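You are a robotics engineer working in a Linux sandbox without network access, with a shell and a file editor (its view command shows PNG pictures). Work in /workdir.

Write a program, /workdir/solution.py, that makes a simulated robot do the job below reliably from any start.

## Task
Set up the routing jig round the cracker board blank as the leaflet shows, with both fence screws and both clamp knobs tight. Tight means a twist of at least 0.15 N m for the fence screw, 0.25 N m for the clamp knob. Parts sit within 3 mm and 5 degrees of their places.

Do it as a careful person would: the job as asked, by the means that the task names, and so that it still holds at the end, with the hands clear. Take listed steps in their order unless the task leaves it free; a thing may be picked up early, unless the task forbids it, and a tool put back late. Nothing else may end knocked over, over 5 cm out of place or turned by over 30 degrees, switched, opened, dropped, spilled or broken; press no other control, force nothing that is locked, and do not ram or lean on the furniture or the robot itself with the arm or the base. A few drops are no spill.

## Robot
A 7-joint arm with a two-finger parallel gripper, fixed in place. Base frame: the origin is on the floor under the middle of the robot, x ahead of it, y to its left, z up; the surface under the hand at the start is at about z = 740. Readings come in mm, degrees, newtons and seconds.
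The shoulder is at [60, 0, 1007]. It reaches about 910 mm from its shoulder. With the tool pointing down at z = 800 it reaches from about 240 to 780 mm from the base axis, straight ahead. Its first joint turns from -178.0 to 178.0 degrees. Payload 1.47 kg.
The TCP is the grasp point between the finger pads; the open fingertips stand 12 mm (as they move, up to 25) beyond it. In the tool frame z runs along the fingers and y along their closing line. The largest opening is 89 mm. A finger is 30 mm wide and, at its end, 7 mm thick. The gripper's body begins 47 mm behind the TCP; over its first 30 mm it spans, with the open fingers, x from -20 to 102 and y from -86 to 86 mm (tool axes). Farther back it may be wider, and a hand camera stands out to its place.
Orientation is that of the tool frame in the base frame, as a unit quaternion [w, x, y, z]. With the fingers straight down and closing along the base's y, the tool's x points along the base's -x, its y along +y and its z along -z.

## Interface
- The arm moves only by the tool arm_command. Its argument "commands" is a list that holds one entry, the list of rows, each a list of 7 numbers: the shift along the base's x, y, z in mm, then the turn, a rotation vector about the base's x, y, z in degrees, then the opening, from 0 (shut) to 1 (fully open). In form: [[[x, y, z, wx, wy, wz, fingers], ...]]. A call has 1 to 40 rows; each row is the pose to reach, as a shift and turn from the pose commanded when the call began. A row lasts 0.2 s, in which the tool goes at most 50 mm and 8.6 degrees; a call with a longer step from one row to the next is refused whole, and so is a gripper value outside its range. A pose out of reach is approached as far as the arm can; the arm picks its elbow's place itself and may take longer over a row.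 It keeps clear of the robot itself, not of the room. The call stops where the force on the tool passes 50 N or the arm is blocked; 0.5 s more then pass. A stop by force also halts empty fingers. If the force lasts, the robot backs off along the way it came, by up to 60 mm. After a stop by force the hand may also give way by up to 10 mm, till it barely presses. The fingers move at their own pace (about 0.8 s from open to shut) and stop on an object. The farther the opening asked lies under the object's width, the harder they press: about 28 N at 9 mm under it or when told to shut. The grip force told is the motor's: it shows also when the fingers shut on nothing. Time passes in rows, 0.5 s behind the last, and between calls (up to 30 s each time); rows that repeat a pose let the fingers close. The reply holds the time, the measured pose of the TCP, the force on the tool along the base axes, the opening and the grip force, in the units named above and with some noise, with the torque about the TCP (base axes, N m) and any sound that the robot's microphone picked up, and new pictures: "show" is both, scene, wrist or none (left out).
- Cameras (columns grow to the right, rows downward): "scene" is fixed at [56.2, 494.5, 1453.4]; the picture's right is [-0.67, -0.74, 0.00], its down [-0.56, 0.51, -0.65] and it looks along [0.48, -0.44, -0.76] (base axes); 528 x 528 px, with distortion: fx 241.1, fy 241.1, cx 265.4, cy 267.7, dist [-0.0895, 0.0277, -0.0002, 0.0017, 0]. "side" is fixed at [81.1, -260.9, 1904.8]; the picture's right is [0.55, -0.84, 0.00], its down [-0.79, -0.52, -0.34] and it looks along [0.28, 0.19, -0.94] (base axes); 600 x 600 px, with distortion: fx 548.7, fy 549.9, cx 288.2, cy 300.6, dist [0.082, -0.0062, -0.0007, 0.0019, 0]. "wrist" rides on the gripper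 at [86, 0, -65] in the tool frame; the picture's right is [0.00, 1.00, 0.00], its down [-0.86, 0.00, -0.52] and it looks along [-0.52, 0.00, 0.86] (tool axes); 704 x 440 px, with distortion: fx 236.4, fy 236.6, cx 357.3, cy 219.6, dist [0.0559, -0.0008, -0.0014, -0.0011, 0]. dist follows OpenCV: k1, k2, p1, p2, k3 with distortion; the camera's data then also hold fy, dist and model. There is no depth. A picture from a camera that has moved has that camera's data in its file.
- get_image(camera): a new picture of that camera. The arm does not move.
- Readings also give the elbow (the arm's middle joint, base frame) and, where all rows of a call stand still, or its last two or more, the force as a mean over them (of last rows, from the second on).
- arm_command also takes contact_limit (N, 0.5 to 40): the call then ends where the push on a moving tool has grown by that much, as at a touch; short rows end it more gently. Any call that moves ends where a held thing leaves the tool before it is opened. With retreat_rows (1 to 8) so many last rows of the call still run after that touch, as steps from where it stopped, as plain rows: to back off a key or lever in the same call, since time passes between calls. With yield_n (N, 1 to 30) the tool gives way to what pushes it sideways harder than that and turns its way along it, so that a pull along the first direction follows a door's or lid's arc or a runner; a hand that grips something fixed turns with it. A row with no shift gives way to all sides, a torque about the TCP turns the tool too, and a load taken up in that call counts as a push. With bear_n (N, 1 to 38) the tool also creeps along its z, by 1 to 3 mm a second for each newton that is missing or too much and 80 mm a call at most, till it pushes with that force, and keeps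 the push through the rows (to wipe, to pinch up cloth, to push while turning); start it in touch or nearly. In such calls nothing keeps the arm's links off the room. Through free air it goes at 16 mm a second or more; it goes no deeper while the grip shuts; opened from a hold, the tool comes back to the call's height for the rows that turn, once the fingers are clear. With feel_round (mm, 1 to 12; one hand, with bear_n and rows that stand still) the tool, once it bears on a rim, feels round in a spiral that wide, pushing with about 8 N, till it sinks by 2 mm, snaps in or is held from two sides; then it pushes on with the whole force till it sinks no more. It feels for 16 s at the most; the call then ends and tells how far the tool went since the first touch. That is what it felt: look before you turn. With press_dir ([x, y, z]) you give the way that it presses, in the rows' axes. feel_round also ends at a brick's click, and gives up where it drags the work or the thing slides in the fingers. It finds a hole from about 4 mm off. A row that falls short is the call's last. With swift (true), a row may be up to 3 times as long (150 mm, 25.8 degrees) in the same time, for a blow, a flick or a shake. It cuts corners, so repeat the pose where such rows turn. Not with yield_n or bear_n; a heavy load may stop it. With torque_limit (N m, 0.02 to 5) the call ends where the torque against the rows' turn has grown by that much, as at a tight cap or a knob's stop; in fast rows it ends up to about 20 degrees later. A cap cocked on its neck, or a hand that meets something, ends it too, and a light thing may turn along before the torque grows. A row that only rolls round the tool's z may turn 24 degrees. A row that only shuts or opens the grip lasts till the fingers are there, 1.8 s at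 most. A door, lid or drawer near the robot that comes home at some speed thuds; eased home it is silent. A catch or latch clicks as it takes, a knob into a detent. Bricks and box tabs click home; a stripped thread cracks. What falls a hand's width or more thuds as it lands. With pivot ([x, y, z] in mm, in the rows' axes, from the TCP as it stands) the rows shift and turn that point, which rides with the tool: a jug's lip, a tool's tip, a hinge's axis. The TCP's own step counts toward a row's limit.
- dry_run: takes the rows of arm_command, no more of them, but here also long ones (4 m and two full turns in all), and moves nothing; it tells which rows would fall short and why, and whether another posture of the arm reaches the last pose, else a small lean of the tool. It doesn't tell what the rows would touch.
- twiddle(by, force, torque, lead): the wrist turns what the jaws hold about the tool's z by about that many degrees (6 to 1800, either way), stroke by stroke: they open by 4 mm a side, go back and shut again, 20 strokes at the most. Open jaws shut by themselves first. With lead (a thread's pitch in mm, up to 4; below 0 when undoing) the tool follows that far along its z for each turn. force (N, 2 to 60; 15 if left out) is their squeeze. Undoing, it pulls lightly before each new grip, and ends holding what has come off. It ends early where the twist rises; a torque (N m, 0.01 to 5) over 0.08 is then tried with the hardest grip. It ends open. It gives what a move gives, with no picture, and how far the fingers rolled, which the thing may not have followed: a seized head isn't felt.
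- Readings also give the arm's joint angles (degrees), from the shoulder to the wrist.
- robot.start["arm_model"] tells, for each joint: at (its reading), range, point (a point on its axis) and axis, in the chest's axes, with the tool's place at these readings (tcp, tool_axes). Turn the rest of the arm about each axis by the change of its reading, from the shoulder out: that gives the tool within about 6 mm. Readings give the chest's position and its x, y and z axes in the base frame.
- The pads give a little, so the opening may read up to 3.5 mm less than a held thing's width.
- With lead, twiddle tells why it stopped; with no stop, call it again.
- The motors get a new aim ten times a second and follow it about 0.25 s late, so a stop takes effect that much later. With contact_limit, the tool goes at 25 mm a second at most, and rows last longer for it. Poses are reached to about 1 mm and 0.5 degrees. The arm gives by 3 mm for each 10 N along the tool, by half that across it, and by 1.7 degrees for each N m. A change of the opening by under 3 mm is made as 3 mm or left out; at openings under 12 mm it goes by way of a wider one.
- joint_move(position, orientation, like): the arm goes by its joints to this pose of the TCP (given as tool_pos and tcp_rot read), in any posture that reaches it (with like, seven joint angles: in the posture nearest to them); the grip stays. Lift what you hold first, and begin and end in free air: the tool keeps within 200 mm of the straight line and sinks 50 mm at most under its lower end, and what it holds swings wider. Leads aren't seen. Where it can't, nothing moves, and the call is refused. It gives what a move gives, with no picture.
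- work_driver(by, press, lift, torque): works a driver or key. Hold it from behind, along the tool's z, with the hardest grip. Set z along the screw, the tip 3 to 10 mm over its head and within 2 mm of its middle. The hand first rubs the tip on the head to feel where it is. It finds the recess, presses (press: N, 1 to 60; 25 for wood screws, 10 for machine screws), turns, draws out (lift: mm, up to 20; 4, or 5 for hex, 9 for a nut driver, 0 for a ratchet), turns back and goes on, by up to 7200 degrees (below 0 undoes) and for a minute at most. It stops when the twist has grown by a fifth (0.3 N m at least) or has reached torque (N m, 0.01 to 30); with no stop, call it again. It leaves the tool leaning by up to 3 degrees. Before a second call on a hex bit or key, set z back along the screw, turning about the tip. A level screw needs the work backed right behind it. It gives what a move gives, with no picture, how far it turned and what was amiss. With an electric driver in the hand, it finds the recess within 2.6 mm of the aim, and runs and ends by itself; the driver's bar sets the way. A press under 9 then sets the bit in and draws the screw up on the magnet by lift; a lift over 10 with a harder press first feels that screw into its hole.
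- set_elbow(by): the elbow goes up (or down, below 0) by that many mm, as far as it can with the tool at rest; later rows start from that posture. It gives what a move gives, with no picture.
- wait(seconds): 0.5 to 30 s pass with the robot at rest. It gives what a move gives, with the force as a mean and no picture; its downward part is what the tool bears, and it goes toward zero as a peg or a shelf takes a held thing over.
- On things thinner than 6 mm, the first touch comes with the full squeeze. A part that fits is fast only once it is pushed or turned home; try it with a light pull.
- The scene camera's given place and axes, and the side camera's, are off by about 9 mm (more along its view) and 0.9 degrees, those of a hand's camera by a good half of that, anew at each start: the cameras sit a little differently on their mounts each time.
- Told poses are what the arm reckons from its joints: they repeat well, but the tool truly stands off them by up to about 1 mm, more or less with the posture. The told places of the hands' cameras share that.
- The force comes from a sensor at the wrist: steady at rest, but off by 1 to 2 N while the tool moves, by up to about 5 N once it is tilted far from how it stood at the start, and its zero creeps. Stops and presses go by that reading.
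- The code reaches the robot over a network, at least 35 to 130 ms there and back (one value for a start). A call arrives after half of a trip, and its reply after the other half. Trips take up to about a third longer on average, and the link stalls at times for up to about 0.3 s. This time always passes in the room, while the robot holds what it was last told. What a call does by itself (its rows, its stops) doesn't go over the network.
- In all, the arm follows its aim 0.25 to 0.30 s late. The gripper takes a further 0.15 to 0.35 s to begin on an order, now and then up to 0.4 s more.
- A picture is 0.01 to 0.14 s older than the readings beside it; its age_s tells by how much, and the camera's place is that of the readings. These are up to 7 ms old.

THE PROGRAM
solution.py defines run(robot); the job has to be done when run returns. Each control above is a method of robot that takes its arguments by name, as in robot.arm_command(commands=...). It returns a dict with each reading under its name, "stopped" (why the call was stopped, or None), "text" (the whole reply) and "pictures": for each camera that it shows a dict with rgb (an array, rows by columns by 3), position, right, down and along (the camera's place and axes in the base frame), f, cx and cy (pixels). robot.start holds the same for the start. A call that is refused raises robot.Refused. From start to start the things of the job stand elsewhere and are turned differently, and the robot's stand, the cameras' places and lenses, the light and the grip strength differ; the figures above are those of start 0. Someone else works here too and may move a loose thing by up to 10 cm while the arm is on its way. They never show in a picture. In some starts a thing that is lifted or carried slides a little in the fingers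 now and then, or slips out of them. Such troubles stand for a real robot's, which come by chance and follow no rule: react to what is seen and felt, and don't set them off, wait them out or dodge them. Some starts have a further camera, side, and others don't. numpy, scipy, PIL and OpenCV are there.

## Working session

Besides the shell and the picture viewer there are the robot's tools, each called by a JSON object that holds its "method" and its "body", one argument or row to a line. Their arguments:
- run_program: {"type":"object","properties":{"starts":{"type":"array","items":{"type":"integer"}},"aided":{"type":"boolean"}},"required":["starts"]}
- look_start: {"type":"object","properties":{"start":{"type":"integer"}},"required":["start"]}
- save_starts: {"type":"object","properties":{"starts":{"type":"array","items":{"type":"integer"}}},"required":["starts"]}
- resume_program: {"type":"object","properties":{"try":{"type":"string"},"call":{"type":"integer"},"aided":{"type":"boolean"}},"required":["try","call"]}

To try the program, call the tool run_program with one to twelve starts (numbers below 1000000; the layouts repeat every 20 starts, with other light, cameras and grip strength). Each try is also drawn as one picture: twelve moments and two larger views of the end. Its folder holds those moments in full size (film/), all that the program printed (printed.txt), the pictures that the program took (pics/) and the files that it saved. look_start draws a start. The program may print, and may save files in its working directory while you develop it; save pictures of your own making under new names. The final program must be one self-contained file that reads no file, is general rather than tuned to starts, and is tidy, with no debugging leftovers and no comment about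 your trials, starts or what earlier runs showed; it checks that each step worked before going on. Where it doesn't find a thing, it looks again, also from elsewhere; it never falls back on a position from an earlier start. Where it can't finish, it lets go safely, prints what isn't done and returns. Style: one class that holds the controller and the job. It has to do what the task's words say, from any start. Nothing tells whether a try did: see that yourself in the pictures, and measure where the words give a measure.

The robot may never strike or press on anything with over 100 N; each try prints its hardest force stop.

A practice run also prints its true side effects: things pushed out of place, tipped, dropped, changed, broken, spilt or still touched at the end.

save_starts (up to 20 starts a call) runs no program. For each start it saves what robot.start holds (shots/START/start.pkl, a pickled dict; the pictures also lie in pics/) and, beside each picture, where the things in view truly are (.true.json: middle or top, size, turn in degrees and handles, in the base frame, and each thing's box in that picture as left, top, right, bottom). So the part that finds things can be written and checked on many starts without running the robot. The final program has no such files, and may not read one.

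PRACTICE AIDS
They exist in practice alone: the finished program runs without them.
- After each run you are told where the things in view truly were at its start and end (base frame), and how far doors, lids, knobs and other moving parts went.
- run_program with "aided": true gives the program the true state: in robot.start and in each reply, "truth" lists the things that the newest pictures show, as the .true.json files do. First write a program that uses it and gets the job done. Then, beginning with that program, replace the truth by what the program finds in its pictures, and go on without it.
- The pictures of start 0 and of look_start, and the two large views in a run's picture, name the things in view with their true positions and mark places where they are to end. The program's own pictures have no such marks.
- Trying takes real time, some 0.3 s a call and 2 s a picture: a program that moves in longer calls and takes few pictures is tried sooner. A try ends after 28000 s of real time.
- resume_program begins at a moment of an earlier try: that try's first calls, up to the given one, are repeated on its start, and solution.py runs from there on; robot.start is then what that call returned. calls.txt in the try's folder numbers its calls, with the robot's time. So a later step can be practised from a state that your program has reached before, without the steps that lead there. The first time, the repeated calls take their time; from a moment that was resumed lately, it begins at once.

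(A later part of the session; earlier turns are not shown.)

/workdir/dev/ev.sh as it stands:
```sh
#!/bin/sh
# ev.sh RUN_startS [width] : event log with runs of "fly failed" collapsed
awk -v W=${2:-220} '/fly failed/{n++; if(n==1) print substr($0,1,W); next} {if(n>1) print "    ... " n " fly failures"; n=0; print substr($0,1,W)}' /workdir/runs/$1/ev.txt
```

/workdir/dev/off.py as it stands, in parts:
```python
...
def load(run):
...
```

```bash
cd /workdir && cp dev/jig.py solution.py && python -m py_compile solution.py && awk 'length>120' solution.py | wc -l && wc -l solution.py && grep -n "open(\|pickle\|import " solution.py; sh dev/ev.sh 034_start718 | tail -40
```

```text
0
2005 solution.py
9:import itertools
10:from types import SimpleNamespace as Record
12:import cv2
13:import numpy as np
14:from scipy import ndimage
15:from scipy.optimize import least_squares
16:from scipy.spatial import ConvexHull
17:from scipy.spatial.transform import Rotation
#0 1612s == bar (176, -15, 40) 0s real
#7 1622s  inspect 0 bar 0.78 [352.1  92.2   3. ] t90 y-2.0 
#17 1644s   TOPPLE ['44.2 [-0.8  0.8  0.1]', '4.8 [-0.7  0.6 -1.1]', '30.6 [-1.  -0.3 -1.2]', '24.9 [-0.9  0.2  0. ]', '44.7 [-0.8  0.1  0.1]']
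#24 1660s  inspect 1 bar 0.76 [351.6  91.4   3. ] t90 y-2.1 
#33 1682s   TOPPLE ['45.6 [-0.6  0.7  0.3]', '5.3 [-0.6  0.5 -1.2]', '29.5 [-1.2  0.2 -1. ]', '24.7 [-1.1 -0.2  0.2]', '45.1 [-1.1  0.1  0.1]']
#40 1697s  inspect 2 bar 0.77 [351.5  89.5   3. ] t90 y-1.2 
#53 1723s   TOPPLE ['45.4 [-0.6  0.5  0.1]', '5.0 [-0.8  0.6 -1. ]', '29.5 [-1.2 -0.1 -0.9]', '24.8 [-1.2  0.1  0.3]', '45.2 [-1.   0.2 -0.2]']
#60 1739s  inspect 3 bar 0.74 [351.8  71.4  -3. ] t0 y174.6 
#60 1739s   take cost 4.0 tilt -0 wr 118 open 44/28 load [-0. -0. 18.] drop 0.0 gap 1.2 -> tilt -0 wr 111 [176. -15.  40.]
#70 1755s   gripped 28.0 off [-0.3 -0.7 -1.1] F [-2.8  0.3  5.7]
#93 1787s   insert True [0.5 0.1 29.9][0 -0 0] [0.5 0.1 29.9][0 -0 0] [0.2 -0.2 -0.7][0 0 1]
#100 1800s  seen_at 0 bar 0.79 [175.6 -15.3  39.2] t3 y-179.5  miss [-0.4 -0.3 -0.8]
```

```bash
cd /workdir && nproc; ls -d --full-time -l tries/03* tries/028* 2>/dev/null | awk '{print $6,$7,$9}' | head -50; ls
```

```text
2
__pycache__
all_truth.txt
dev
pics
runs
shots
solution.py
start0
```

```bash
cd /workdir && for d in runs/032* runs/033* runs/034* runs/028*; do echo "$d $(stat -c '%w | %y' $d | cut -c12-19,48-58) $(ls --full-time -t $d | sed -n 2p | awk '{print $7}' | cut -c1-8) $(ls --full-time -tr $d | sed -n 2p | awk '{print $7}' | cut -c1-8)"; done
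```

```text
runs/032_start700 04:54:381 05:55:07. 05:55:07 00:00:00
runs/032_start701 04:54:401 05:56:35. 05:56:35 00:00:00
runs/032_start702 04:54:371 05:59:33. 05:59:33 00:00:00
runs/032_start703 04:55:361 06:06:15. 06:06:15 00:00:00
runs/032_start704 04:55:401 06:03:31. 06:03:30 00:00:00
runs/032_start705 04:55:061 05:59:33. 05:59:33 00:00:00
runs/032_start708 04:55:391 06:04:08. 06:04:08 00:00:00
runs/032_start709 04:55:041 05:57:29. 05:57:29 00:00:00
runs/032_start710 04:55:091 05:54:37. 05:54:37 00:00:00
runs/032_start712 04:55:331 06:04:04. 06:04:04 00:00:00
runs/032_start718 04:54:401 05:39:49. 05:39:49 00:00:00
runs/032_start719 04:55:081 06:07:39. 06:07:39 00:00:00
runs/033_start718 07:21:161 07:57:22. 07:57:22 00:00:00
runs/034_start718 08:07:591 08:12:14. 08:12:14 00:00:00
runs/028_start600 02:06:101 02:58:21. 02:58:20 00:00:00
runs/028_start601 02:06:251 02:27:43. 02:27:43 00:00:00
runs/028_start602 02:06:281 02:22:05. 02:22:05 00:00:00
runs/028_start607 02:05:531 02:56:52. 02:56:52 00:00:00
runs/028_start611 02:06:271 03:00:07. 03:00:06 00:00:00
runs/028_start612 02:05:531 02:35:25. 02:35:25 00:00:00
runs/028_start614 02:06:281 02:56:22. 02:56:22 00:00:00
runs/028_start615 02:06:091 03:00:03. 03:00:03 00:00:00
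runs/028_start616 02:05:531 02:55:14. 02:55:14 00:00:00
runs/028_start617 02:05:521 03:04:04. 03:04:04 00:00:00
runs/028_start618 02:06:101 02:33:33. 02:33:32 00:00:00
runs/028_start619 02:06:081 03:15:14. 03:15:14 00:00:00
```

```bash
cd /workdir && cp dev/jig.py dev/jig_v11.py
```

```text
(no output)
```

{"method": "run_program", "body": {
  "starts": [806,807,811,813,814,815,816,817,818,819]
}}

```text
start 806: the program ran to its end; ended at 2250 s after 1336 calls; force stops 0; side effects: none; picture: runs/035_start806/film.png
truly, at the start (base frame, mm): routing jig base middle [460.0, 5.0, 783.0], turned -90.0 degrees; drilled fence middle [334.0, 377.0, 759.0], turned -87.0 degrees; stop peg middle [445.0, -409.0, 763.0], turned 138.0 degrees; stop peg middle [277.0, -379.0, 763.0], turned 7.0 degrees; stop peg middle [553.0, -410.0, 763.0], turned -139.0 degrees; cracker board blank middle [465.0, 422.0, 759.0], turned -89.0 degrees; trough template middle [591.0, 425.0, 767.0], turned -89.0 degrees; heel post middle [300.0, -212.0, 763.0], turned 110.0 degrees; hold-down bar middle [455.0, -315.0, 757.0], turned -90.0 degrees; heel post middle [340.0, -292.0, 772.0], turned -161.0 degrees; hold-down bar middle [548.0, -298.0, 757.0], turned 11.0 degrees; fence screw middle [431.0, -485.0, 754.0], turned -64.0 degrees; fence screw middle [464.0, -503.0, 754.0], turned -94.0 degrees; clamp knob middle [357.0, -400.0, 762.0], turned 80.0 degrees; clamp knob middle [310.0, -555.0, 756.0], turned -58.0 degrees; orange tee hex key middle [495.0, -470.0, 797.0], turned -90.0 degrees
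truly, at the end (base frame, mm): routing jig base middle [460.0, 5.0, 783.0], turned -90.0 degrees; drilled fence middle [504.0, 5.0, 770.0], turned -90.0 degrees; stop peg middle [445.0, 154.0, 761.0], turned -152.0 degrees; stop peg middle [404.0, -85.0, 761.0], turned 30.0 degrees; stop peg middle [405.0, 95.0, 761.0], turned -101.0 degrees; cracker board blank middle [445.0, 5.0, 770.0], turned -90.0 degrees; trough template middle [449.0, 5.0, 786.0], turned -90.0 degrees; heel post middle [445.0, 215.0, 770.0], turned -133.0 degrees; hold-down bar middle [445.0, -171.0, 800.0], turned -89.0 degrees; heel post middle [445.0, -205.0, 770.0], turned 168.0 degrees; hold-down bar middle [445.0, 182.0, 800.0], turned 91.0 degrees; fence screw middle [517.0, -40.0, 771.0], turned -14.0 degrees; fence screw middle [517.0, 50.0, 771.0], turned -28.0 degrees; clamp knob middle [445.0, 181.0, 821.0], turned 115.0 degrees; clamp knob middle [445.0, -171.0, 821.0], turned -62.0 degrees; leaflet middle [738.0, -10.0, 873.0], turned -97.0 degrees
The jig is set up, with both screws and both knobs tight.

start 807: the program ran to its end; ended at 2655 s after 1443 calls; force stops 0; side effects: none; picture: runs/035_start807/film.png
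truly, at the start (base frame, mm): routing jig base middle [510.0, -45.0, 783.0], turned -90.0 degrees; drilled fence middle [388.0, 364.0, 759.0], turned -86.0 degrees; stop peg middle [357.0, -471.0, 763.0], turned -64.0 degrees; stop peg middle [516.0, -465.0, 763.0], turned 123.0 degrees; stop peg middle [348.0, -218.0, 754.0], turned -100.0 degrees; cracker board blank middle [486.0, 370.0, 759.0], turned -86.0 degrees; trough template middle [612.0, 379.0, 767.0], turned -86.0 degrees; heel post middle [415.0, -365.0, 772.0], turned 129.0 degrees; hold-down bar middle [521.0, -367.0, 757.0], turned -90.0 degrees; heel post middle [465.0, -409.0, 772.0], turned 115.0 degrees; hold-down bar middle [596.0, -368.0, 757.0], turned -90.0 degrees; fence screw middle [452.0, -548.0, 754.0], turned -94.0 degrees; fence screw middle [462.0, -578.0, 754.0], turned 66.0 degrees; clamp knob middle [344.0, -346.0, 762.0], turned 69.0 degrees; clamp knob middle [503.0, -527.0, 762.0], turned 114.0 degrees; second routing jig parts board middle [500.0, -442.0, 764.0], turned -90.0 degrees
truly, at the end (base frame, mm): routing jig base middle [510.0, -45.0, 783.0], turned -90.0 degrees; drilled fence middle [554.0, -45.0, 770.0], turned -90.0 degrees; stop peg middle [454.0, 45.0, 761.0], turned 97.0 degrees; stop peg middle [495.0, 104.0, 761.0], turned 39.0 degrees; cracker board blank middle [495.0, -44.0, 770.0], turned -90.0 degrees; trough template middle [500.0, -45.0, 786.0], turned -90.0 degrees; heel post middle [495.0, 165.0, 770.0], turned -115.0 degrees; hold-down bar middle [495.0, 131.0, 800.0], turned -89.0 degrees; heel post middle [495.0, -255.0, 770.0], turned -24.0 degrees; hold-down bar middle [495.0, -221.0, 800.0], turned -89.0 degrees; fence screw middle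 [567.0, -90.0, 771.0], turned -19.0 degrees; fence screw middle [567.0, 0.0, 771.0], turned -154.0 degrees; clamp knob middle [495.0, 131.0, 821.0], turned 115.0 degrees; clamp knob middle [495.0, -221.0, 821.0], turned 115.0 degrees; leaflet middle [821.0, -7.0, 873.0], turned -92.0 degrees
The jig is set up, with both screws and both knobs tight.

start 811: the program ran to its end; ended at 2411 s after 1443 calls; force stops 0; side effects: none; picture: runs/035_start811/film.png
truly, at the start (base frame, mm): routing jig base middle [460.0, 5.0, 783.0], turned -90.0 degrees; drilled fence middle [301.0, 431.0, 759.0], turned 93.0 degrees; stop peg middle [287.0, -180.0, 748.0], turned 154.0 degrees; stop peg middle [280.0, -292.0, 763.0], turned -64.0 degrees; stop peg middle [290.0, -369.0, 763.0], turned -2.0 degrees; cracker board blank middle [415.0, 431.0, 759.0], turned -89.0 degrees; trough template middle [541.0, 433.0, 767.0], turned -89.0 degrees; heel post middle [535.0, -271.0, 772.0], turned 113.0 degrees; hold-down bar middle [455.0, -315.0, 757.0], turned -90.0 degrees; heel post middle [389.0, -354.0, 772.0], turned 144.0 degrees; hold-down bar middle [553.0, -350.0, 757.0], turned 139.0 degrees; fence screw middle [277.0, -457.0, 754.0], turned 135.0 degrees; fence screw middle [543.0, -438.0, 754.0], turned 34.0 degrees; clamp knob middle [429.0, -414.0, 762.0], turned 166.0 degrees; clamp knob middle [419.0, -492.0, 762.0], turned 6.0 degrees; second routing jig parts board middle [435.0, -390.0, 764.0], turned -90.0 degrees
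truly, at the end (base frame, mm): routing jig base middle [460.0, 5.0, 783.0], turned -90.0 degrees; drilled fence middle [503.0, 5.0, 770.0], turned -90.0 degrees; stop peg middle [444.0, 154.0, 761.0], turned 72.0 degrees; stop peg middle [404.0, 95.0, 761.0], turned 10.0 degrees; stop peg middle [404.0, -85.0, 761.0], turned 33.0 degrees; cracker board blank middle [445.0, 5.0, 770.0], turned -90.0 degrees; trough template middle [449.0, 5.0, 786.0], turned -90.0 degrees; heel post middle [444.0, 215.0, 770.0], turned -146.0 degrees; hold-down bar middle [444.0, 181.0, 800.0], turned -90.0 degrees; heel post middle [445.0, -205.0, 770.0], turned 116.0 degrees; hold-down bar middle [445.0, -171.0, 800.0], turned 91.0 degrees; fence screw middle [517.0, 50.0, 771.0], turned 1.0 degrees; fence screw middle [517.0, -40.0, 771.0], turned 54.0 degrees; clamp knob middle [445.0, 181.0, 821.0], turned -156.0 degrees; clamp knob middle [445.0, -171.0, 821.0], turned 7.0 degrees; leaflet middle [780.0, 62.0, 873.0], turned -94.0 degrees
The jig is set up, with both screws and both knobs tight.

start 813: the program ran to its end; ended at 2433 s after 1318 calls; force stops 0; side effects: none; picture: runs/035_start813/film.png
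truly, at the start (base frame, mm): routing jig base middle [428.0, 364.0, 783.0], turned -45.0 degrees; drilled fence middle [44.0, 546.0, 759.0], turned -39.0 degrees; stop peg middle [464.0, 151.0, 754.0], turned 159.0 degrees; stop peg middle [495.0, 69.0, 763.0], turned 34.0 degrees; stop peg middle [552.0, -4.0, 763.0], turned -88.0 degrees; cracker board blank middle [106.0, 623.0, 759.0], turned -39.0 degrees; trough template middle [185.0, 721.0, 767.0], turned -39.0 degrees; heel post middle [541.0, 64.0, 772.0], turned -148.0 degrees; hold-down bar middle [651.0, 134.0, 757.0], turned -45.0 degrees; heel post middle [597.0, 123.0, 772.0], turned -70.0 degrees; hold-down bar middle [707.0, 223.0, 757.0], turned 49.0 degrees; fence screw middle [663.0, -122.0, 754.0], turned -127.0 degrees; fence screw middle [706.0, -119.0, 754.0], turned -68.0 degrees; clamp knob middle [665.0, 7.0, 762.0], turned -45.0 degrees; clamp knob middle [759.0, -49.0, 762.0], turned -94.0 degrees; first routing jig parts board middle [121.0, 641.0, 750.0], turned -39.0 degrees
truly, at the end (base frame, mm): routing jig base middle [428.0, 364.0, 783.0], turned -45.0 degrees; drilled fence middle [458.0, 395.0, 770.0], turned -45.0 degrees; stop peg middle [312.0, 458.0, 761.0], turned -80.0 degrees; stop peg middle [325.0, 388.0, 761.0], turned 91.0 degrees; stop peg middle [452.0, 261.0, 761.0], turned -102.0 degrees; cracker board blank middle [416.0, 353.0, 770.0], turned -45.0 degrees; trough template middle [420.0, 356.0, 786.0], turned -45.0 degrees; heel post middle [268.0, 502.0, 770.0], turned -35.0 degrees; hold-down bar middle [541.0, 229.0, 800.0], turned -44.0 degrees; heel post middle [565.0, 204.0, 770.0], turned -118.0 degrees; hold-down bar middle [293.0, 477.0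, 800.0], turned 135.0 degrees; fence screw middle [500.0, 372.0, 771.0], turned 125.0 degrees; fence screw middle [436.0, 436.0, 771.0], turned -20.0 degrees; clamp knob middle [293.0, 478.0, 821.0], turned 1.0 degrees; clamp knob middle [541.0, 229.0, 821.0], turned -102.0 degrees; leaflet middle [625.0, 569.0, 873.0], turned -42.0 degrees
The jig is set up, with both screws and both knobs tight.

start 814: the program ran to its end; ended at 2195 s after 1255 calls; force stops 0; side effects: none; picture: runs/035_start814/film.png
truly, at the start (base frame, mm): routing jig base middle [510.0, -45.0, 783.0], turned -90.0 degrees; drilled fence middle [342.0, 251.0, 759.0], turned -93.0 degrees; stop peg middle [335.0, -201.0, 754.0], turned -174.0 degrees; stop peg middle [337.0, -311.0, 763.0], turned 87.0 degrees; stop peg middle [499.0, -475.0, 763.0], turned 157.0 degrees; cracker board blank middle [478.0, 363.0, 759.0], turned -93.0 degrees; trough template middle [604.0, 357.0, 767.0], turned -93.0 degrees; heel post middle [435.0, -374.0, 772.0], turned -16.0 degrees; hold-down bar middle [507.0, -394.0, 757.0], turned 92.0 degrees; heel post middle [456.0, -415.0, 772.0], turned 74.0 degrees; hold-down bar middle [580.0, -365.0, 757.0], turned -90.0 degrees; fence screw middle [350.0, -500.0, 766.0], turned -90.0 degrees; fence screw middle [384.0, -541.0, 754.0], turned 127.0 degrees; clamp knob middle [425.0, -465.0, 762.0], turned -90.0 degrees; clamp knob middle [441.0, -560.0, 762.0], turned 42.0 degrees; first routing jig parts board middle [502.0, 362.0, 750.0], turned -93.0 degrees
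truly, at the end (base frame, mm): routing jig base middle [510.0, -45.0, 783.0], turned -90.0 degrees; drilled fence middle [553.0, -45.0, 770.0], turned -90.0 degrees; stop peg middle [495.0, 104.0, 761.0], turned -37.0 degrees; stop peg middle [454.0, 45.0, 761.0], turned 145.0 degrees; stop peg middle [454.0, -135.0, 761.0], turned -175.0 degrees; cracker board blank middle [495.0, -45.0, 770.0], turned -90.0 degrees; trough template middle [500.0, -45.0, 786.0], turned -90.0 degrees; heel post middle [495.0, 165.0, 770.0], turned 104.0 degrees; hold-down bar middle [494.0, -221.0, 800.0], turned 90.0 degrees; heel post middle [495.0, -255.0, 770.0], turned 77.0 degrees; hold-down bar middle [495.0, 132.0, 800.0], turned -90.0 degrees; fence screw middle [567.0, -90.0, 771.0], turned -45.0 degrees; fence screw middle [567.0, 0.0, 771.0], turned -35.0 degrees; clamp knob middle [495.0, 131.0, 821.0], turned -50.0 degrees; clamp knob middle [495.0, -221.0, 821.0], turned 34.0 degrees; leaflet middle [817.0, -141.0, 873.0], turned -92.0 degrees
The jig is set up, with both screws and both knobs tight.

start 815: the program ran to its end; ended at 2139 s after 1267 calls; force stops 0; side effects: none; picture: runs/035_start815/film.png
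truly, at the start (base frame, mm): routing jig base middle [510.0, -145.0, 783.0], turned -90.0 degrees; drilled fence middle [357.0, 82.0, 758.0], turned 97.0 degrees; stop peg middle [631.0, -438.0, 763.0], turned -18.0 degrees; stop peg middle [540.0, -554.0, 763.0], turned 12.0 degrees; stop peg middle [321.0, -500.0, 763.0], turned 89.0 degrees; cracker board blank middle [461.0, 250.0, 759.0], turned -90.0 degrees; trough template middle [587.0, 250.0, 767.0], turned -90.0 degrees; heel post middle [446.0, -509.0, 772.0], turned 175.0 degrees; hold-down bar middle [505.0, -465.0, 757.0], turned -90.0 degrees; heel post middle [397.0, -480.0, 772.0], turned -134.0 degrees; hold-down bar middle [580.0, -465.0, 757.0], turned -90.0 degrees; fence screw middle [333.0, -582.0, 754.0], turned 165.0 degrees; fence screw middle [366.0, -637.0, 754.0], turned -126.0 degrees; clamp knob middle [323.0, -317.0, 753.0], turned 6.0 degrees; clamp knob middle [490.0, -594.0, 762.0], turned 20.0 degrees; second routing jig parts board middle [485.0, -540.0, 764.0], turned -90.0 degrees
truly, at the end (base frame, mm): routing jig base middle [509.0, -145.0, 783.0], turned -90.0 degrees; drilled fence middle [553.0, -145.0, 770.0], turned -90.0 degrees; stop peg middle [494.0, 4.0, 761.0], turned 115.0 degrees; stop peg middle [454.0, -235.0, 761.0], turned 7.0 degrees; stop peg middle [454.0, -55.0, 761.0], turned 154.0 degrees; cracker board blank middle [494.0, -145.0, 770.0], turned -90.0 degrees; trough template middle [499.0, -145.0, 786.0], turned -90.0 degrees; heel post middle [495.0, -355.0, 770.0], turned 156.0 degrees; hold-down bar middle [495.0, 32.0, 800.0], turned -90.0 degrees; heel post middle [494.0, 66.0, 770.0], turned -1.0 degrees; hold-down bar middle [494.0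, -320.0, 800.0], turned -89.0 degrees; fence screw middle [566.0, -190.0, 771.0], turned -73.0 degrees; fence screw middle [566.0, -100.0, 771.0], turned -138.0 degrees; clamp knob middle [494.0, 31.0, 821.0], turned 24.0 degrees; clamp knob middle [495.0, -321.0, 821.0], turned 14.0 degrees; leaflet middle [791.0, -169.0, 873.0], turned -95.0 degrees
The jig is set up, with both screws and both knobs tight.

start 816: the program ran to its end; ended at 2167 s after 1254 calls; force stops 0; side effects: none; picture: runs/035_start816/film.png
truly, at the start (base frame, mm): routing jig base middle [510.0, 5.0, 783.0], turned -90.0 degrees; drilled fence middle [400.0, 378.0, 759.0], turned 108.0 degrees; stop peg middle [376.0, -180.0, 754.0], turned -122.0 degrees; stop peg middle [324.0, -201.0, 754.0], turned 154.0 degrees; stop peg middle [394.0, -406.0, 763.0], turned 166.0 degrees; cracker board blank middle [512.0, 406.0, 759.0], turned -89.0 degrees; trough template middle [639.0, 409.0, 767.0], turned -89.0 degrees; heel post middle [438.0, -300.0, 772.0], turned 70.0 degrees; hold-down bar middle [503.0, -326.0, 757.0], turned -90.0 degrees; heel post middle [375.0, -224.0, 763.0], turned -138.0 degrees; hold-down bar middle [596.0, -350.0, 757.0], turned -41.0 degrees; fence screw middle [420.0, -515.0, 754.0], turned -55.0 degrees; fence screw middle [376.0, -446.0, 754.0], turned -164.0 degrees; clamp knob middle [447.0, -425.0, 762.0], turned -30.0 degrees; clamp knob middle [478.0, -523.0, 762.0], turned -122.0 degrees; second routing jig parts board middle [483.0, -401.0, 764.0], turned -90.0 degrees
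truly, at the end (base frame, mm): routing jig base middle [510.0, 5.0, 783.0], turned -90.0 degrees; drilled fence middle [553.0, 5.0, 770.0], turned -90.0 degrees; stop peg middle [495.0, 154.0, 761.0], turned 32.0 degrees; stop peg middle [454.0, 95.0, 761.0], turned -154.0 degrees; stop peg middle [454.0, -85.0, 761.0], turned -165.0 degrees; cracker board blank middle [494.0, 6.0, 770.0], turned -90.0 degrees; trough template middle [499.0, 5.0, 786.0], turned -90.0 degrees; heel post middle [495.0, -205.0, 770.0], turned 27.0 degrees; hold-down bar middle [495.0, 182.0, 800.0], turned -90.0 degrees; heel post middle [495.0, 215.0, 770.0], turned -30.0 degrees; hold-down bar middle [495.0, -170.0, 800.0], turned -89.0 degrees; fence screw middle [567.0, 50.0, 771.0], turned -1.0 degrees; fence screw middle [567.0, -40.0, 771.0], turned 130.0 degrees; clamp knob middle [495.0, 181.0, 821.0], turned -4.0 degrees; clamp knob middle [495.0, -171.0, 821.0], turned -129.0 degrees; leaflet middle [848.0, 37.0, 873.0], turned -89.0 degrees
The jig is set up, with both screws and both knobs tight.

start 817: the program ran to its end; ended at 2547 s after 1460 calls; force stops 0; side effects: none; picture: runs/035_start817/film.png
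truly, at the start (base frame, mm): routing jig base middle [460.0, -95.0, 783.0], turned -90.0 degrees; drilled fence middle [302.0, 324.0, 759.0], turned -91.0 degrees; stop peg middle [589.0, -388.0, 763.0], turned 23.0 degrees; stop peg middle [271.0, -259.0, 754.0], turned 51.0 degrees; stop peg middle [454.0, -500.0, 763.0], turned -112.0 degrees; cracker board blank middle [400.0, 323.0, 759.0], turned -91.0 degrees; trough template middle [526.0, 322.0, 767.0], turned -91.0 degrees; heel post middle [386.0, -396.0, 772.0], turned 57.0 degrees; hold-down bar middle [455.0, -415.0, 757.0], turned -90.0 degrees; heel post middle [332.0, -427.0, 772.0], turned -84.0 degrees; hold-down bar middle [530.0, -415.0, 757.0], turned -90.0 degrees; fence screw middle [307.0, -585.0, 754.0], turned 179.0 degrees; fence screw middle [441.0, -623.0, 754.0], turned -155.0 degrees; clamp knob middle [367.0, -499.0, 762.0], turned -12.0 degrees; clamp knob middle [332.0, -638.0, 762.0], turned 103.0 degrees; leaflet middle [727.0, -103.0, 873.0], turned -98.0 degrees
truly, at the end (base frame, mm): routing jig base middle [460.0, -95.0, 783.0], turned -90.0 degrees; drilled fence middle [504.0, -95.0, 770.0], turned -90.0 degrees; stop peg middle [405.0, -5.0, 761.0], turned 53.0 degrees; stop peg middle [445.0, 54.0, 761.0], turned 60.0 degrees; stop peg middle [404.0, -185.0, 761.0], turned -85.0 degrees; cracker board blank middle [445.0, -95.0, 770.0], turned -90.0 degrees; trough template middle [449.0, -95.0, 786.0], turned -90.0 degrees; heel post middle [445.0, 115.0, 770.0], turned -175.0 degrees; hold-down bar middle [445.0, 81.0, 800.0], turned -91.0 degrees; heel post middle [445.0, -305.0, 770.0], turned -102.0 degrees; hold-down bar middle [444.0, -271.0, 800.0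], turned -90.0 degrees; fence screw middle [517.0, -140.0, 771.0], turned 116.0 degrees; fence screw middle [517.0, -50.0, 771.0], turned 31.0 degrees; clamp knob middle [445.0, 81.0, 821.0], turned 29.0 degrees; clamp knob middle [445.0, -271.0, 821.0], turned 91.0 degrees; leaflet middle [727.0, -103.0, 873.0], turned -98.0 degrees
The jig is set up, with both screws and both knobs tight.

start 818: the program ran to its end; ended at 2217 s after 1350 calls; force stops 0; side effects: none; picture: runs/035_start818/film.png
truly, at the start (base frame, mm): routing jig base middle [510.0, 5.0, 783.0], turned -90.0 degrees; drilled fence middle [325.0, 435.0, 759.0], turned -74.0 degrees; stop peg middle [388.0, -186.0, 754.0], turned -85.0 degrees; stop peg middle [636.0, -321.0, 763.0], turned -141.0 degrees; stop peg middle [353.0, -209.0, 754.0], turned -176.0 degrees; cracker board blank middle [461.0, 400.0, 759.0], turned -90.0 degrees; trough template middle [587.0, 400.0, 767.0], turned -90.0 degrees; heel post middle [412.0, -294.0, 772.0], turned 115.0 degrees; hold-down bar middle [521.0, -339.0, 757.0], turned -95.0 degrees; heel post middle [464.0, -367.0, 772.0], turned -63.0 degrees; hold-down bar middle [596.0, -345.0, 757.0], turned -95.0 degrees; fence screw middle [613.0, -462.0, 754.0], turned 100.0 degrees; fence screw middle [390.0, -481.0, 754.0], turned -93.0 degrees; clamp knob middle [351.0, -423.0, 762.0], turned 109.0 degrees; clamp knob middle [444.0, -523.0, 762.0], turned -27.0 degrees; leaflet middle [821.0, -91.0, 873.0], turned -93.0 degrees
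truly, at the end (base frame, mm): routing jig base middle [510.0, 5.0, 783.0], turned -90.0 degrees; drilled fence middle [554.0, 5.0, 770.0], turned -90.0 degrees; stop peg middle [495.0, 154.0, 761.0], turned 0.0 degrees; stop peg middle [454.0, -85.0, 761.0], turned -117.0 degrees; stop peg middle [454.0, 95.0, 761.0], turned -121.0 degrees; cracker board blank middle [495.0, 6.0, 770.0], turned -90.0 degrees; trough template middle [499.0, 5.0, 786.0], turned -90.0 degrees; heel post middle [495.0, -205.0, 770.0], turned 80.0 degrees; hold-down bar middle [495.0, 181.0, 800.0], turned -90.0 degrees; heel post middle [495.0, 215.0, 770.0], turned 50.0 degrees; hold-down bar middle [495.0, -171.0, 800.0], turned -90.0 degrees; fence screw middle [567.0, -40.0, 771.0], turned 69.0 degrees; fence screw middle [567.0, 50.0, 771.0], turned 32.0 degrees; clamp knob middle [495.0, 181.0, 821.0], turned 155.0 degrees; clamp knob middle [495.0, -171.0, 821.0], turned -19.0 degrees; leaflet middle [821.0, -91.0, 873.0], turned -93.0 degrees
The jig is set up, with both screws and both knobs tight.

start 819: the program ran to its end; ended at 2552 s after 1507 calls; force stops 0; side effects: none; picture: runs/035_start819/film.png
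truly, at the start (base frame, mm): routing jig base middle [510.0, -145.0, 783.0], turned -90.0 degrees; drilled fence middle [366.0, 214.0, 759.0], turned -98.0 degrees; stop peg middle [387.0, -347.0, 754.0], turned -38.0 degrees; stop peg middle [417.0, -556.0, 763.0], turned 50.0 degrees; stop peg middle [361.0, -302.0, 754.0], turned -59.0 degrees; cracker board blank middle [476.0, 280.0, 759.0], turned -85.0 degrees; trough template middle [607.0, 260.0, 767.0], turned -90.0 degrees; heel post middle [417.0, -425.0, 772.0], turned -90.0 degrees; hold-down bar middle [505.0, -465.0, 757.0], turned -90.0 degrees; heel post middle [448.0, -492.0, 772.0], turned -109.0 degrees; hold-down bar middle [580.0, -465.0, 757.0], turned -90.0 degrees; fence screw middle [591.0, -614.0, 754.0], turned -67.0 degrees; fence screw middle [343.0, -582.0, 754.0], turned 77.0 degrees; clamp knob middle [324.0, -368.0, 753.0], turned -154.0 degrees; clamp knob middle [452.0, -676.0, 762.0], turned -125.0 degrees; leaflet middle [776.0, -240.0, 873.0], turned -91.0 degrees
truly, at the end (base frame, mm): routing jig base middle [510.0, -145.0, 783.0], turned -90.0 degrees; drilled fence middle [553.0, -145.0, 770.0], turned -90.0 degrees; stop peg middle [454.0, -55.0, 761.0], turned -10.0 degrees; stop peg middle [455.0, -235.0, 761.0], turned 80.0 degrees; stop peg middle [495.0, 3.0, 761.0], turned 64.0 degrees; cracker board blank middle [495.0, -145.0, 770.0], turned -90.0 degrees; trough template middle [500.0, -145.0, 786.0], turned -90.0 degrees; heel post middle [495.0, 64.0, 770.0], turned 24.0 degrees; hold-down bar middle [495.0, 31.0, 800.0], turned -90.0 degrees; heel post middle [495.0, -355.0, 770.0], turned -132.0 degrees; hold-down bar middle [495.0, -321.0, 800.0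], turned -90.0 degrees; fence screw middle [567.0, -100.0, 771.0], turned 82.0 degrees; fence screw middle [567.0, -190.0, 771.0], turned 122.0 degrees; clamp knob middle [495.0, 31.0, 821.0], turned -148.0 degrees; clamp knob middle [495.0, -321.0, 821.0], turned -141.0 degrees; leaflet middle [776.0, -240.0, 873.0], turned -91.0 degrees
The jig is set up, with both screws and both knobs tight.
```

```bash
cd /workdir && cmp solution.py dev/jig.py && echo same; ls runs/035_start807; for d in runs/035_*; do echo "== $d"; cat $d/printed.txt; done; head -5 runs/035_start807/calls.txt | cut -c1-300; ls runs/035_start807/film
```

```text
same
calls.txt
film
film.png
pics
printed.txt
solution.py
== runs/035_start806
The jig is set up, with both screws and both knobs tight.
== runs/035_start807
The jig is set up, with both screws and both knobs tight.
== runs/035_start811
The jig is set up, with both screws and both knobs tight.
== runs/035_start813
The jig is set up, with both screws and both knobs tight.
== runs/035_start814
The jig is set up, with both screws and both knobs tight.
== runs/035_start815
The jig is set up, with both screws and both knobs tight.
== runs/035_start816
The jig is set up, with both screws and both knobs tight.
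== runs/035_start817
The jig is set up, with both screws and both knobs tight.
== runs/035_start818
The jig is set up, with both screws and both knobs tight.
== runs/035_start819
The jig is set up, with both screws and both knobs tight.
1 2.2 s arm_command
2 3.4 s joint_move
3 4.8 s joint_move
4 8.2 s joint_move
5 9.1 s arm_command
00_0s.png
01_51s.png
02_148s.png
03_236s.png
04_367s.png
05_596s.png
06_919s.png
07_1143s.png
08_1420s.png
09_1748s.png
10_2271s.png
11_2655s.png
```

View /workdir/runs/035_start807/film.png

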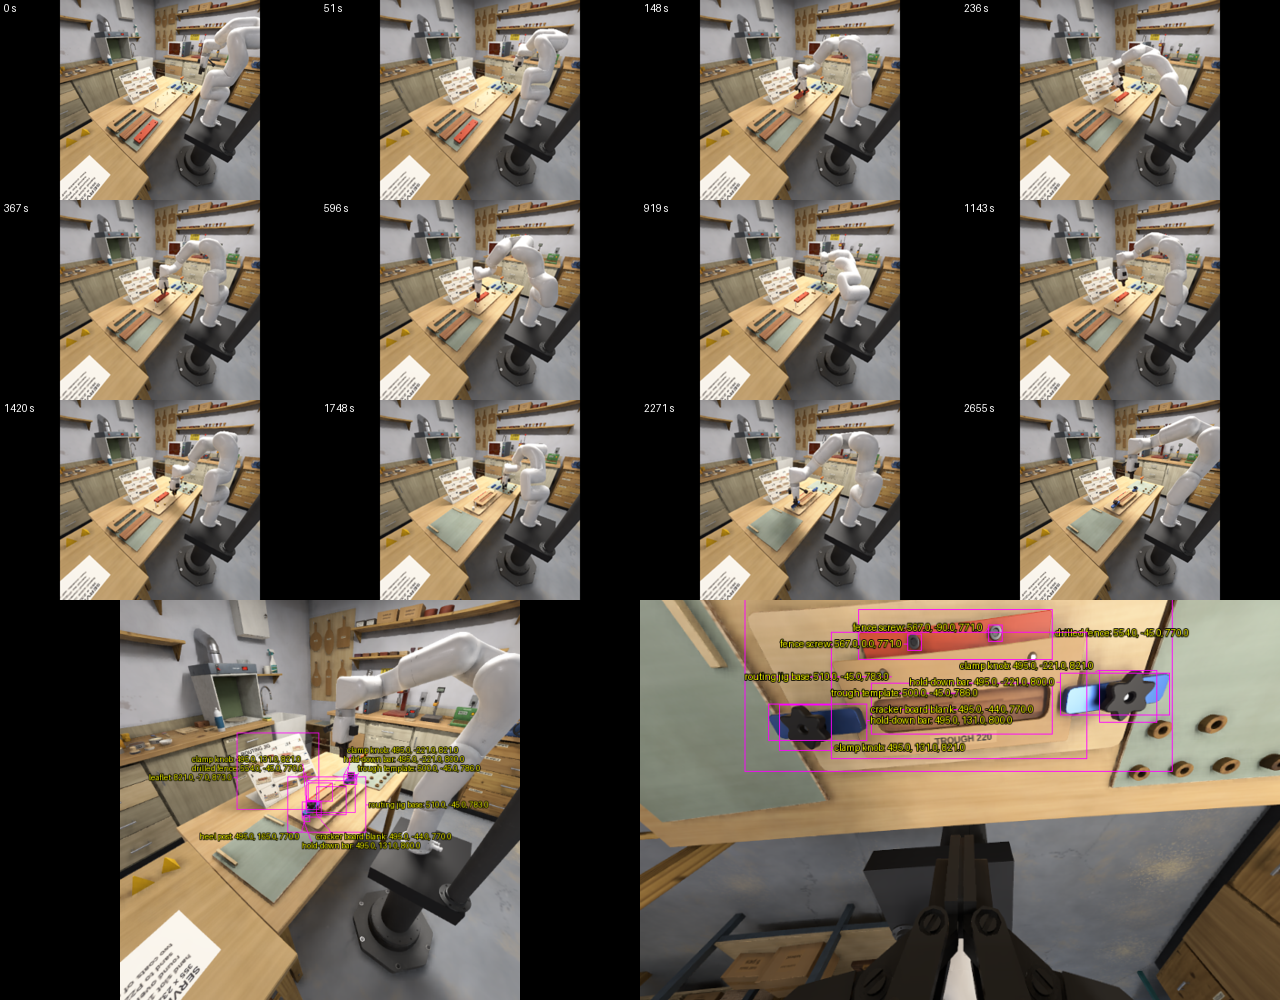

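```bash
cd /workdir && ls runs/035_start807/pics | wc -l && ls runs/035_start807/pics | tail -6 && python - <<'E'
import glob, json, cv2, numpy as np
fs = sorted(glob.glob('runs/035_start807/pics/*wrist*.json'))
print(len(fs))
if fs: print(json.load(open(fs[-1])))
E
```

```text
342
980_wrist.json
980_wrist.png
982_wrist.json
982_wrist.png
989_wrist.json
989_wrist.png
169
{'position': [540.9, -396.1, 880.9], 'right': [0.0011, -1.0, -0.0017], 'down': [-0.8569, -0.0019, 0.5156], 'along': [-0.5156, 0.0009, -0.8569], 'f': 236.4, 'cx': 357.3, 'cy': 219.6, 'fy': 236.6, 'dist': [0.0559, -0.0008, -0.0014, -0.0011, 0], 'model': 'radial', 'age_s': 0.043}
```

View /workdir/runs/035_start807/film/08_1420s.png

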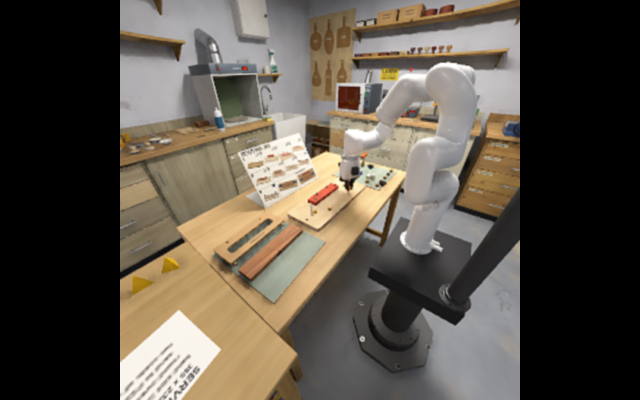

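```bash
cd /workdir && python - <<'E'
import glob, json, cv2, numpy as np, os
t = {int(l.split()[0]): float(l.split()[1]) for l in open('runs/035_start807/calls.txt')}
P = np.array([454., -135., 765.]); out = []
for f in sorted(glob.glob('runs/035_start807/pics/*wrist.json'), key=lambda f: int(os.path.basename(f).split('_')[0])):
    n = int(os.path.basename(f).split('_')[0]); c = json.load(open(f))
    if t.get(n, 0) < 1150: continue
    d = P - c['position']; q = np.array([d @ c['right'], d @ c['down'], d @ c['along']])
    if q[2] < 30 or np.linalg.norm(d) > 300: continue
    x, y = q[:2] / q[2]; k = 1 + c['dist'][0] * (x * x + y * y)
    u, v = int(c['cx'] + c['f'] * x * k), int(c['cy'] + c['f'] * y * k)
    if not (50 <= u < 654 and 50 <= v < 390): continue
    im = cv2.resize(cv2.imread(f[:-4] + 'png')[v-50:v+50, u-50:u+50], (200, 200))
    cv2.putText(im, f'{n} {t[n]:.0f}s', (3, 14), 0, .5, (0, 255, 255), 1); out.append(im)
print(len(out))
out = [out[i] for i in np.unique(np.linspace(0, len(out) - 1, 18).astype(int))]
out += [np.zeros_like(out[0])] * (-len(out) % 6)
cv2.imwrite('dev/peg807.png', np.vstack([np.hstack(out[i:i+6]) for i in range(0, len(out), 6)]))
E
```

```text
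36
```

View /workdir/dev/peg807.png

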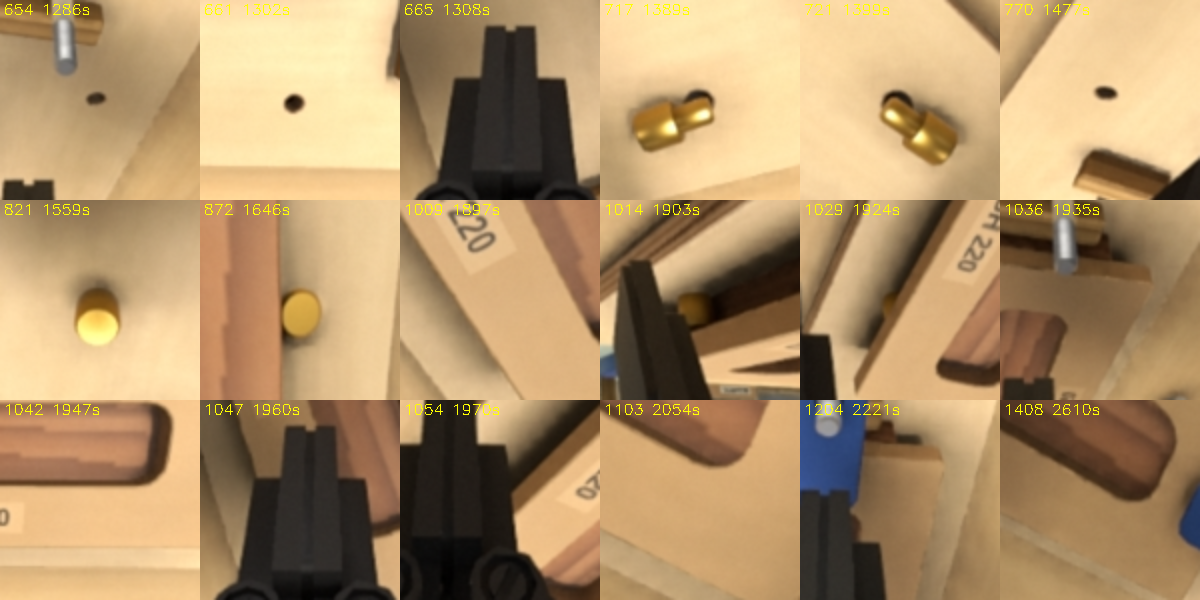

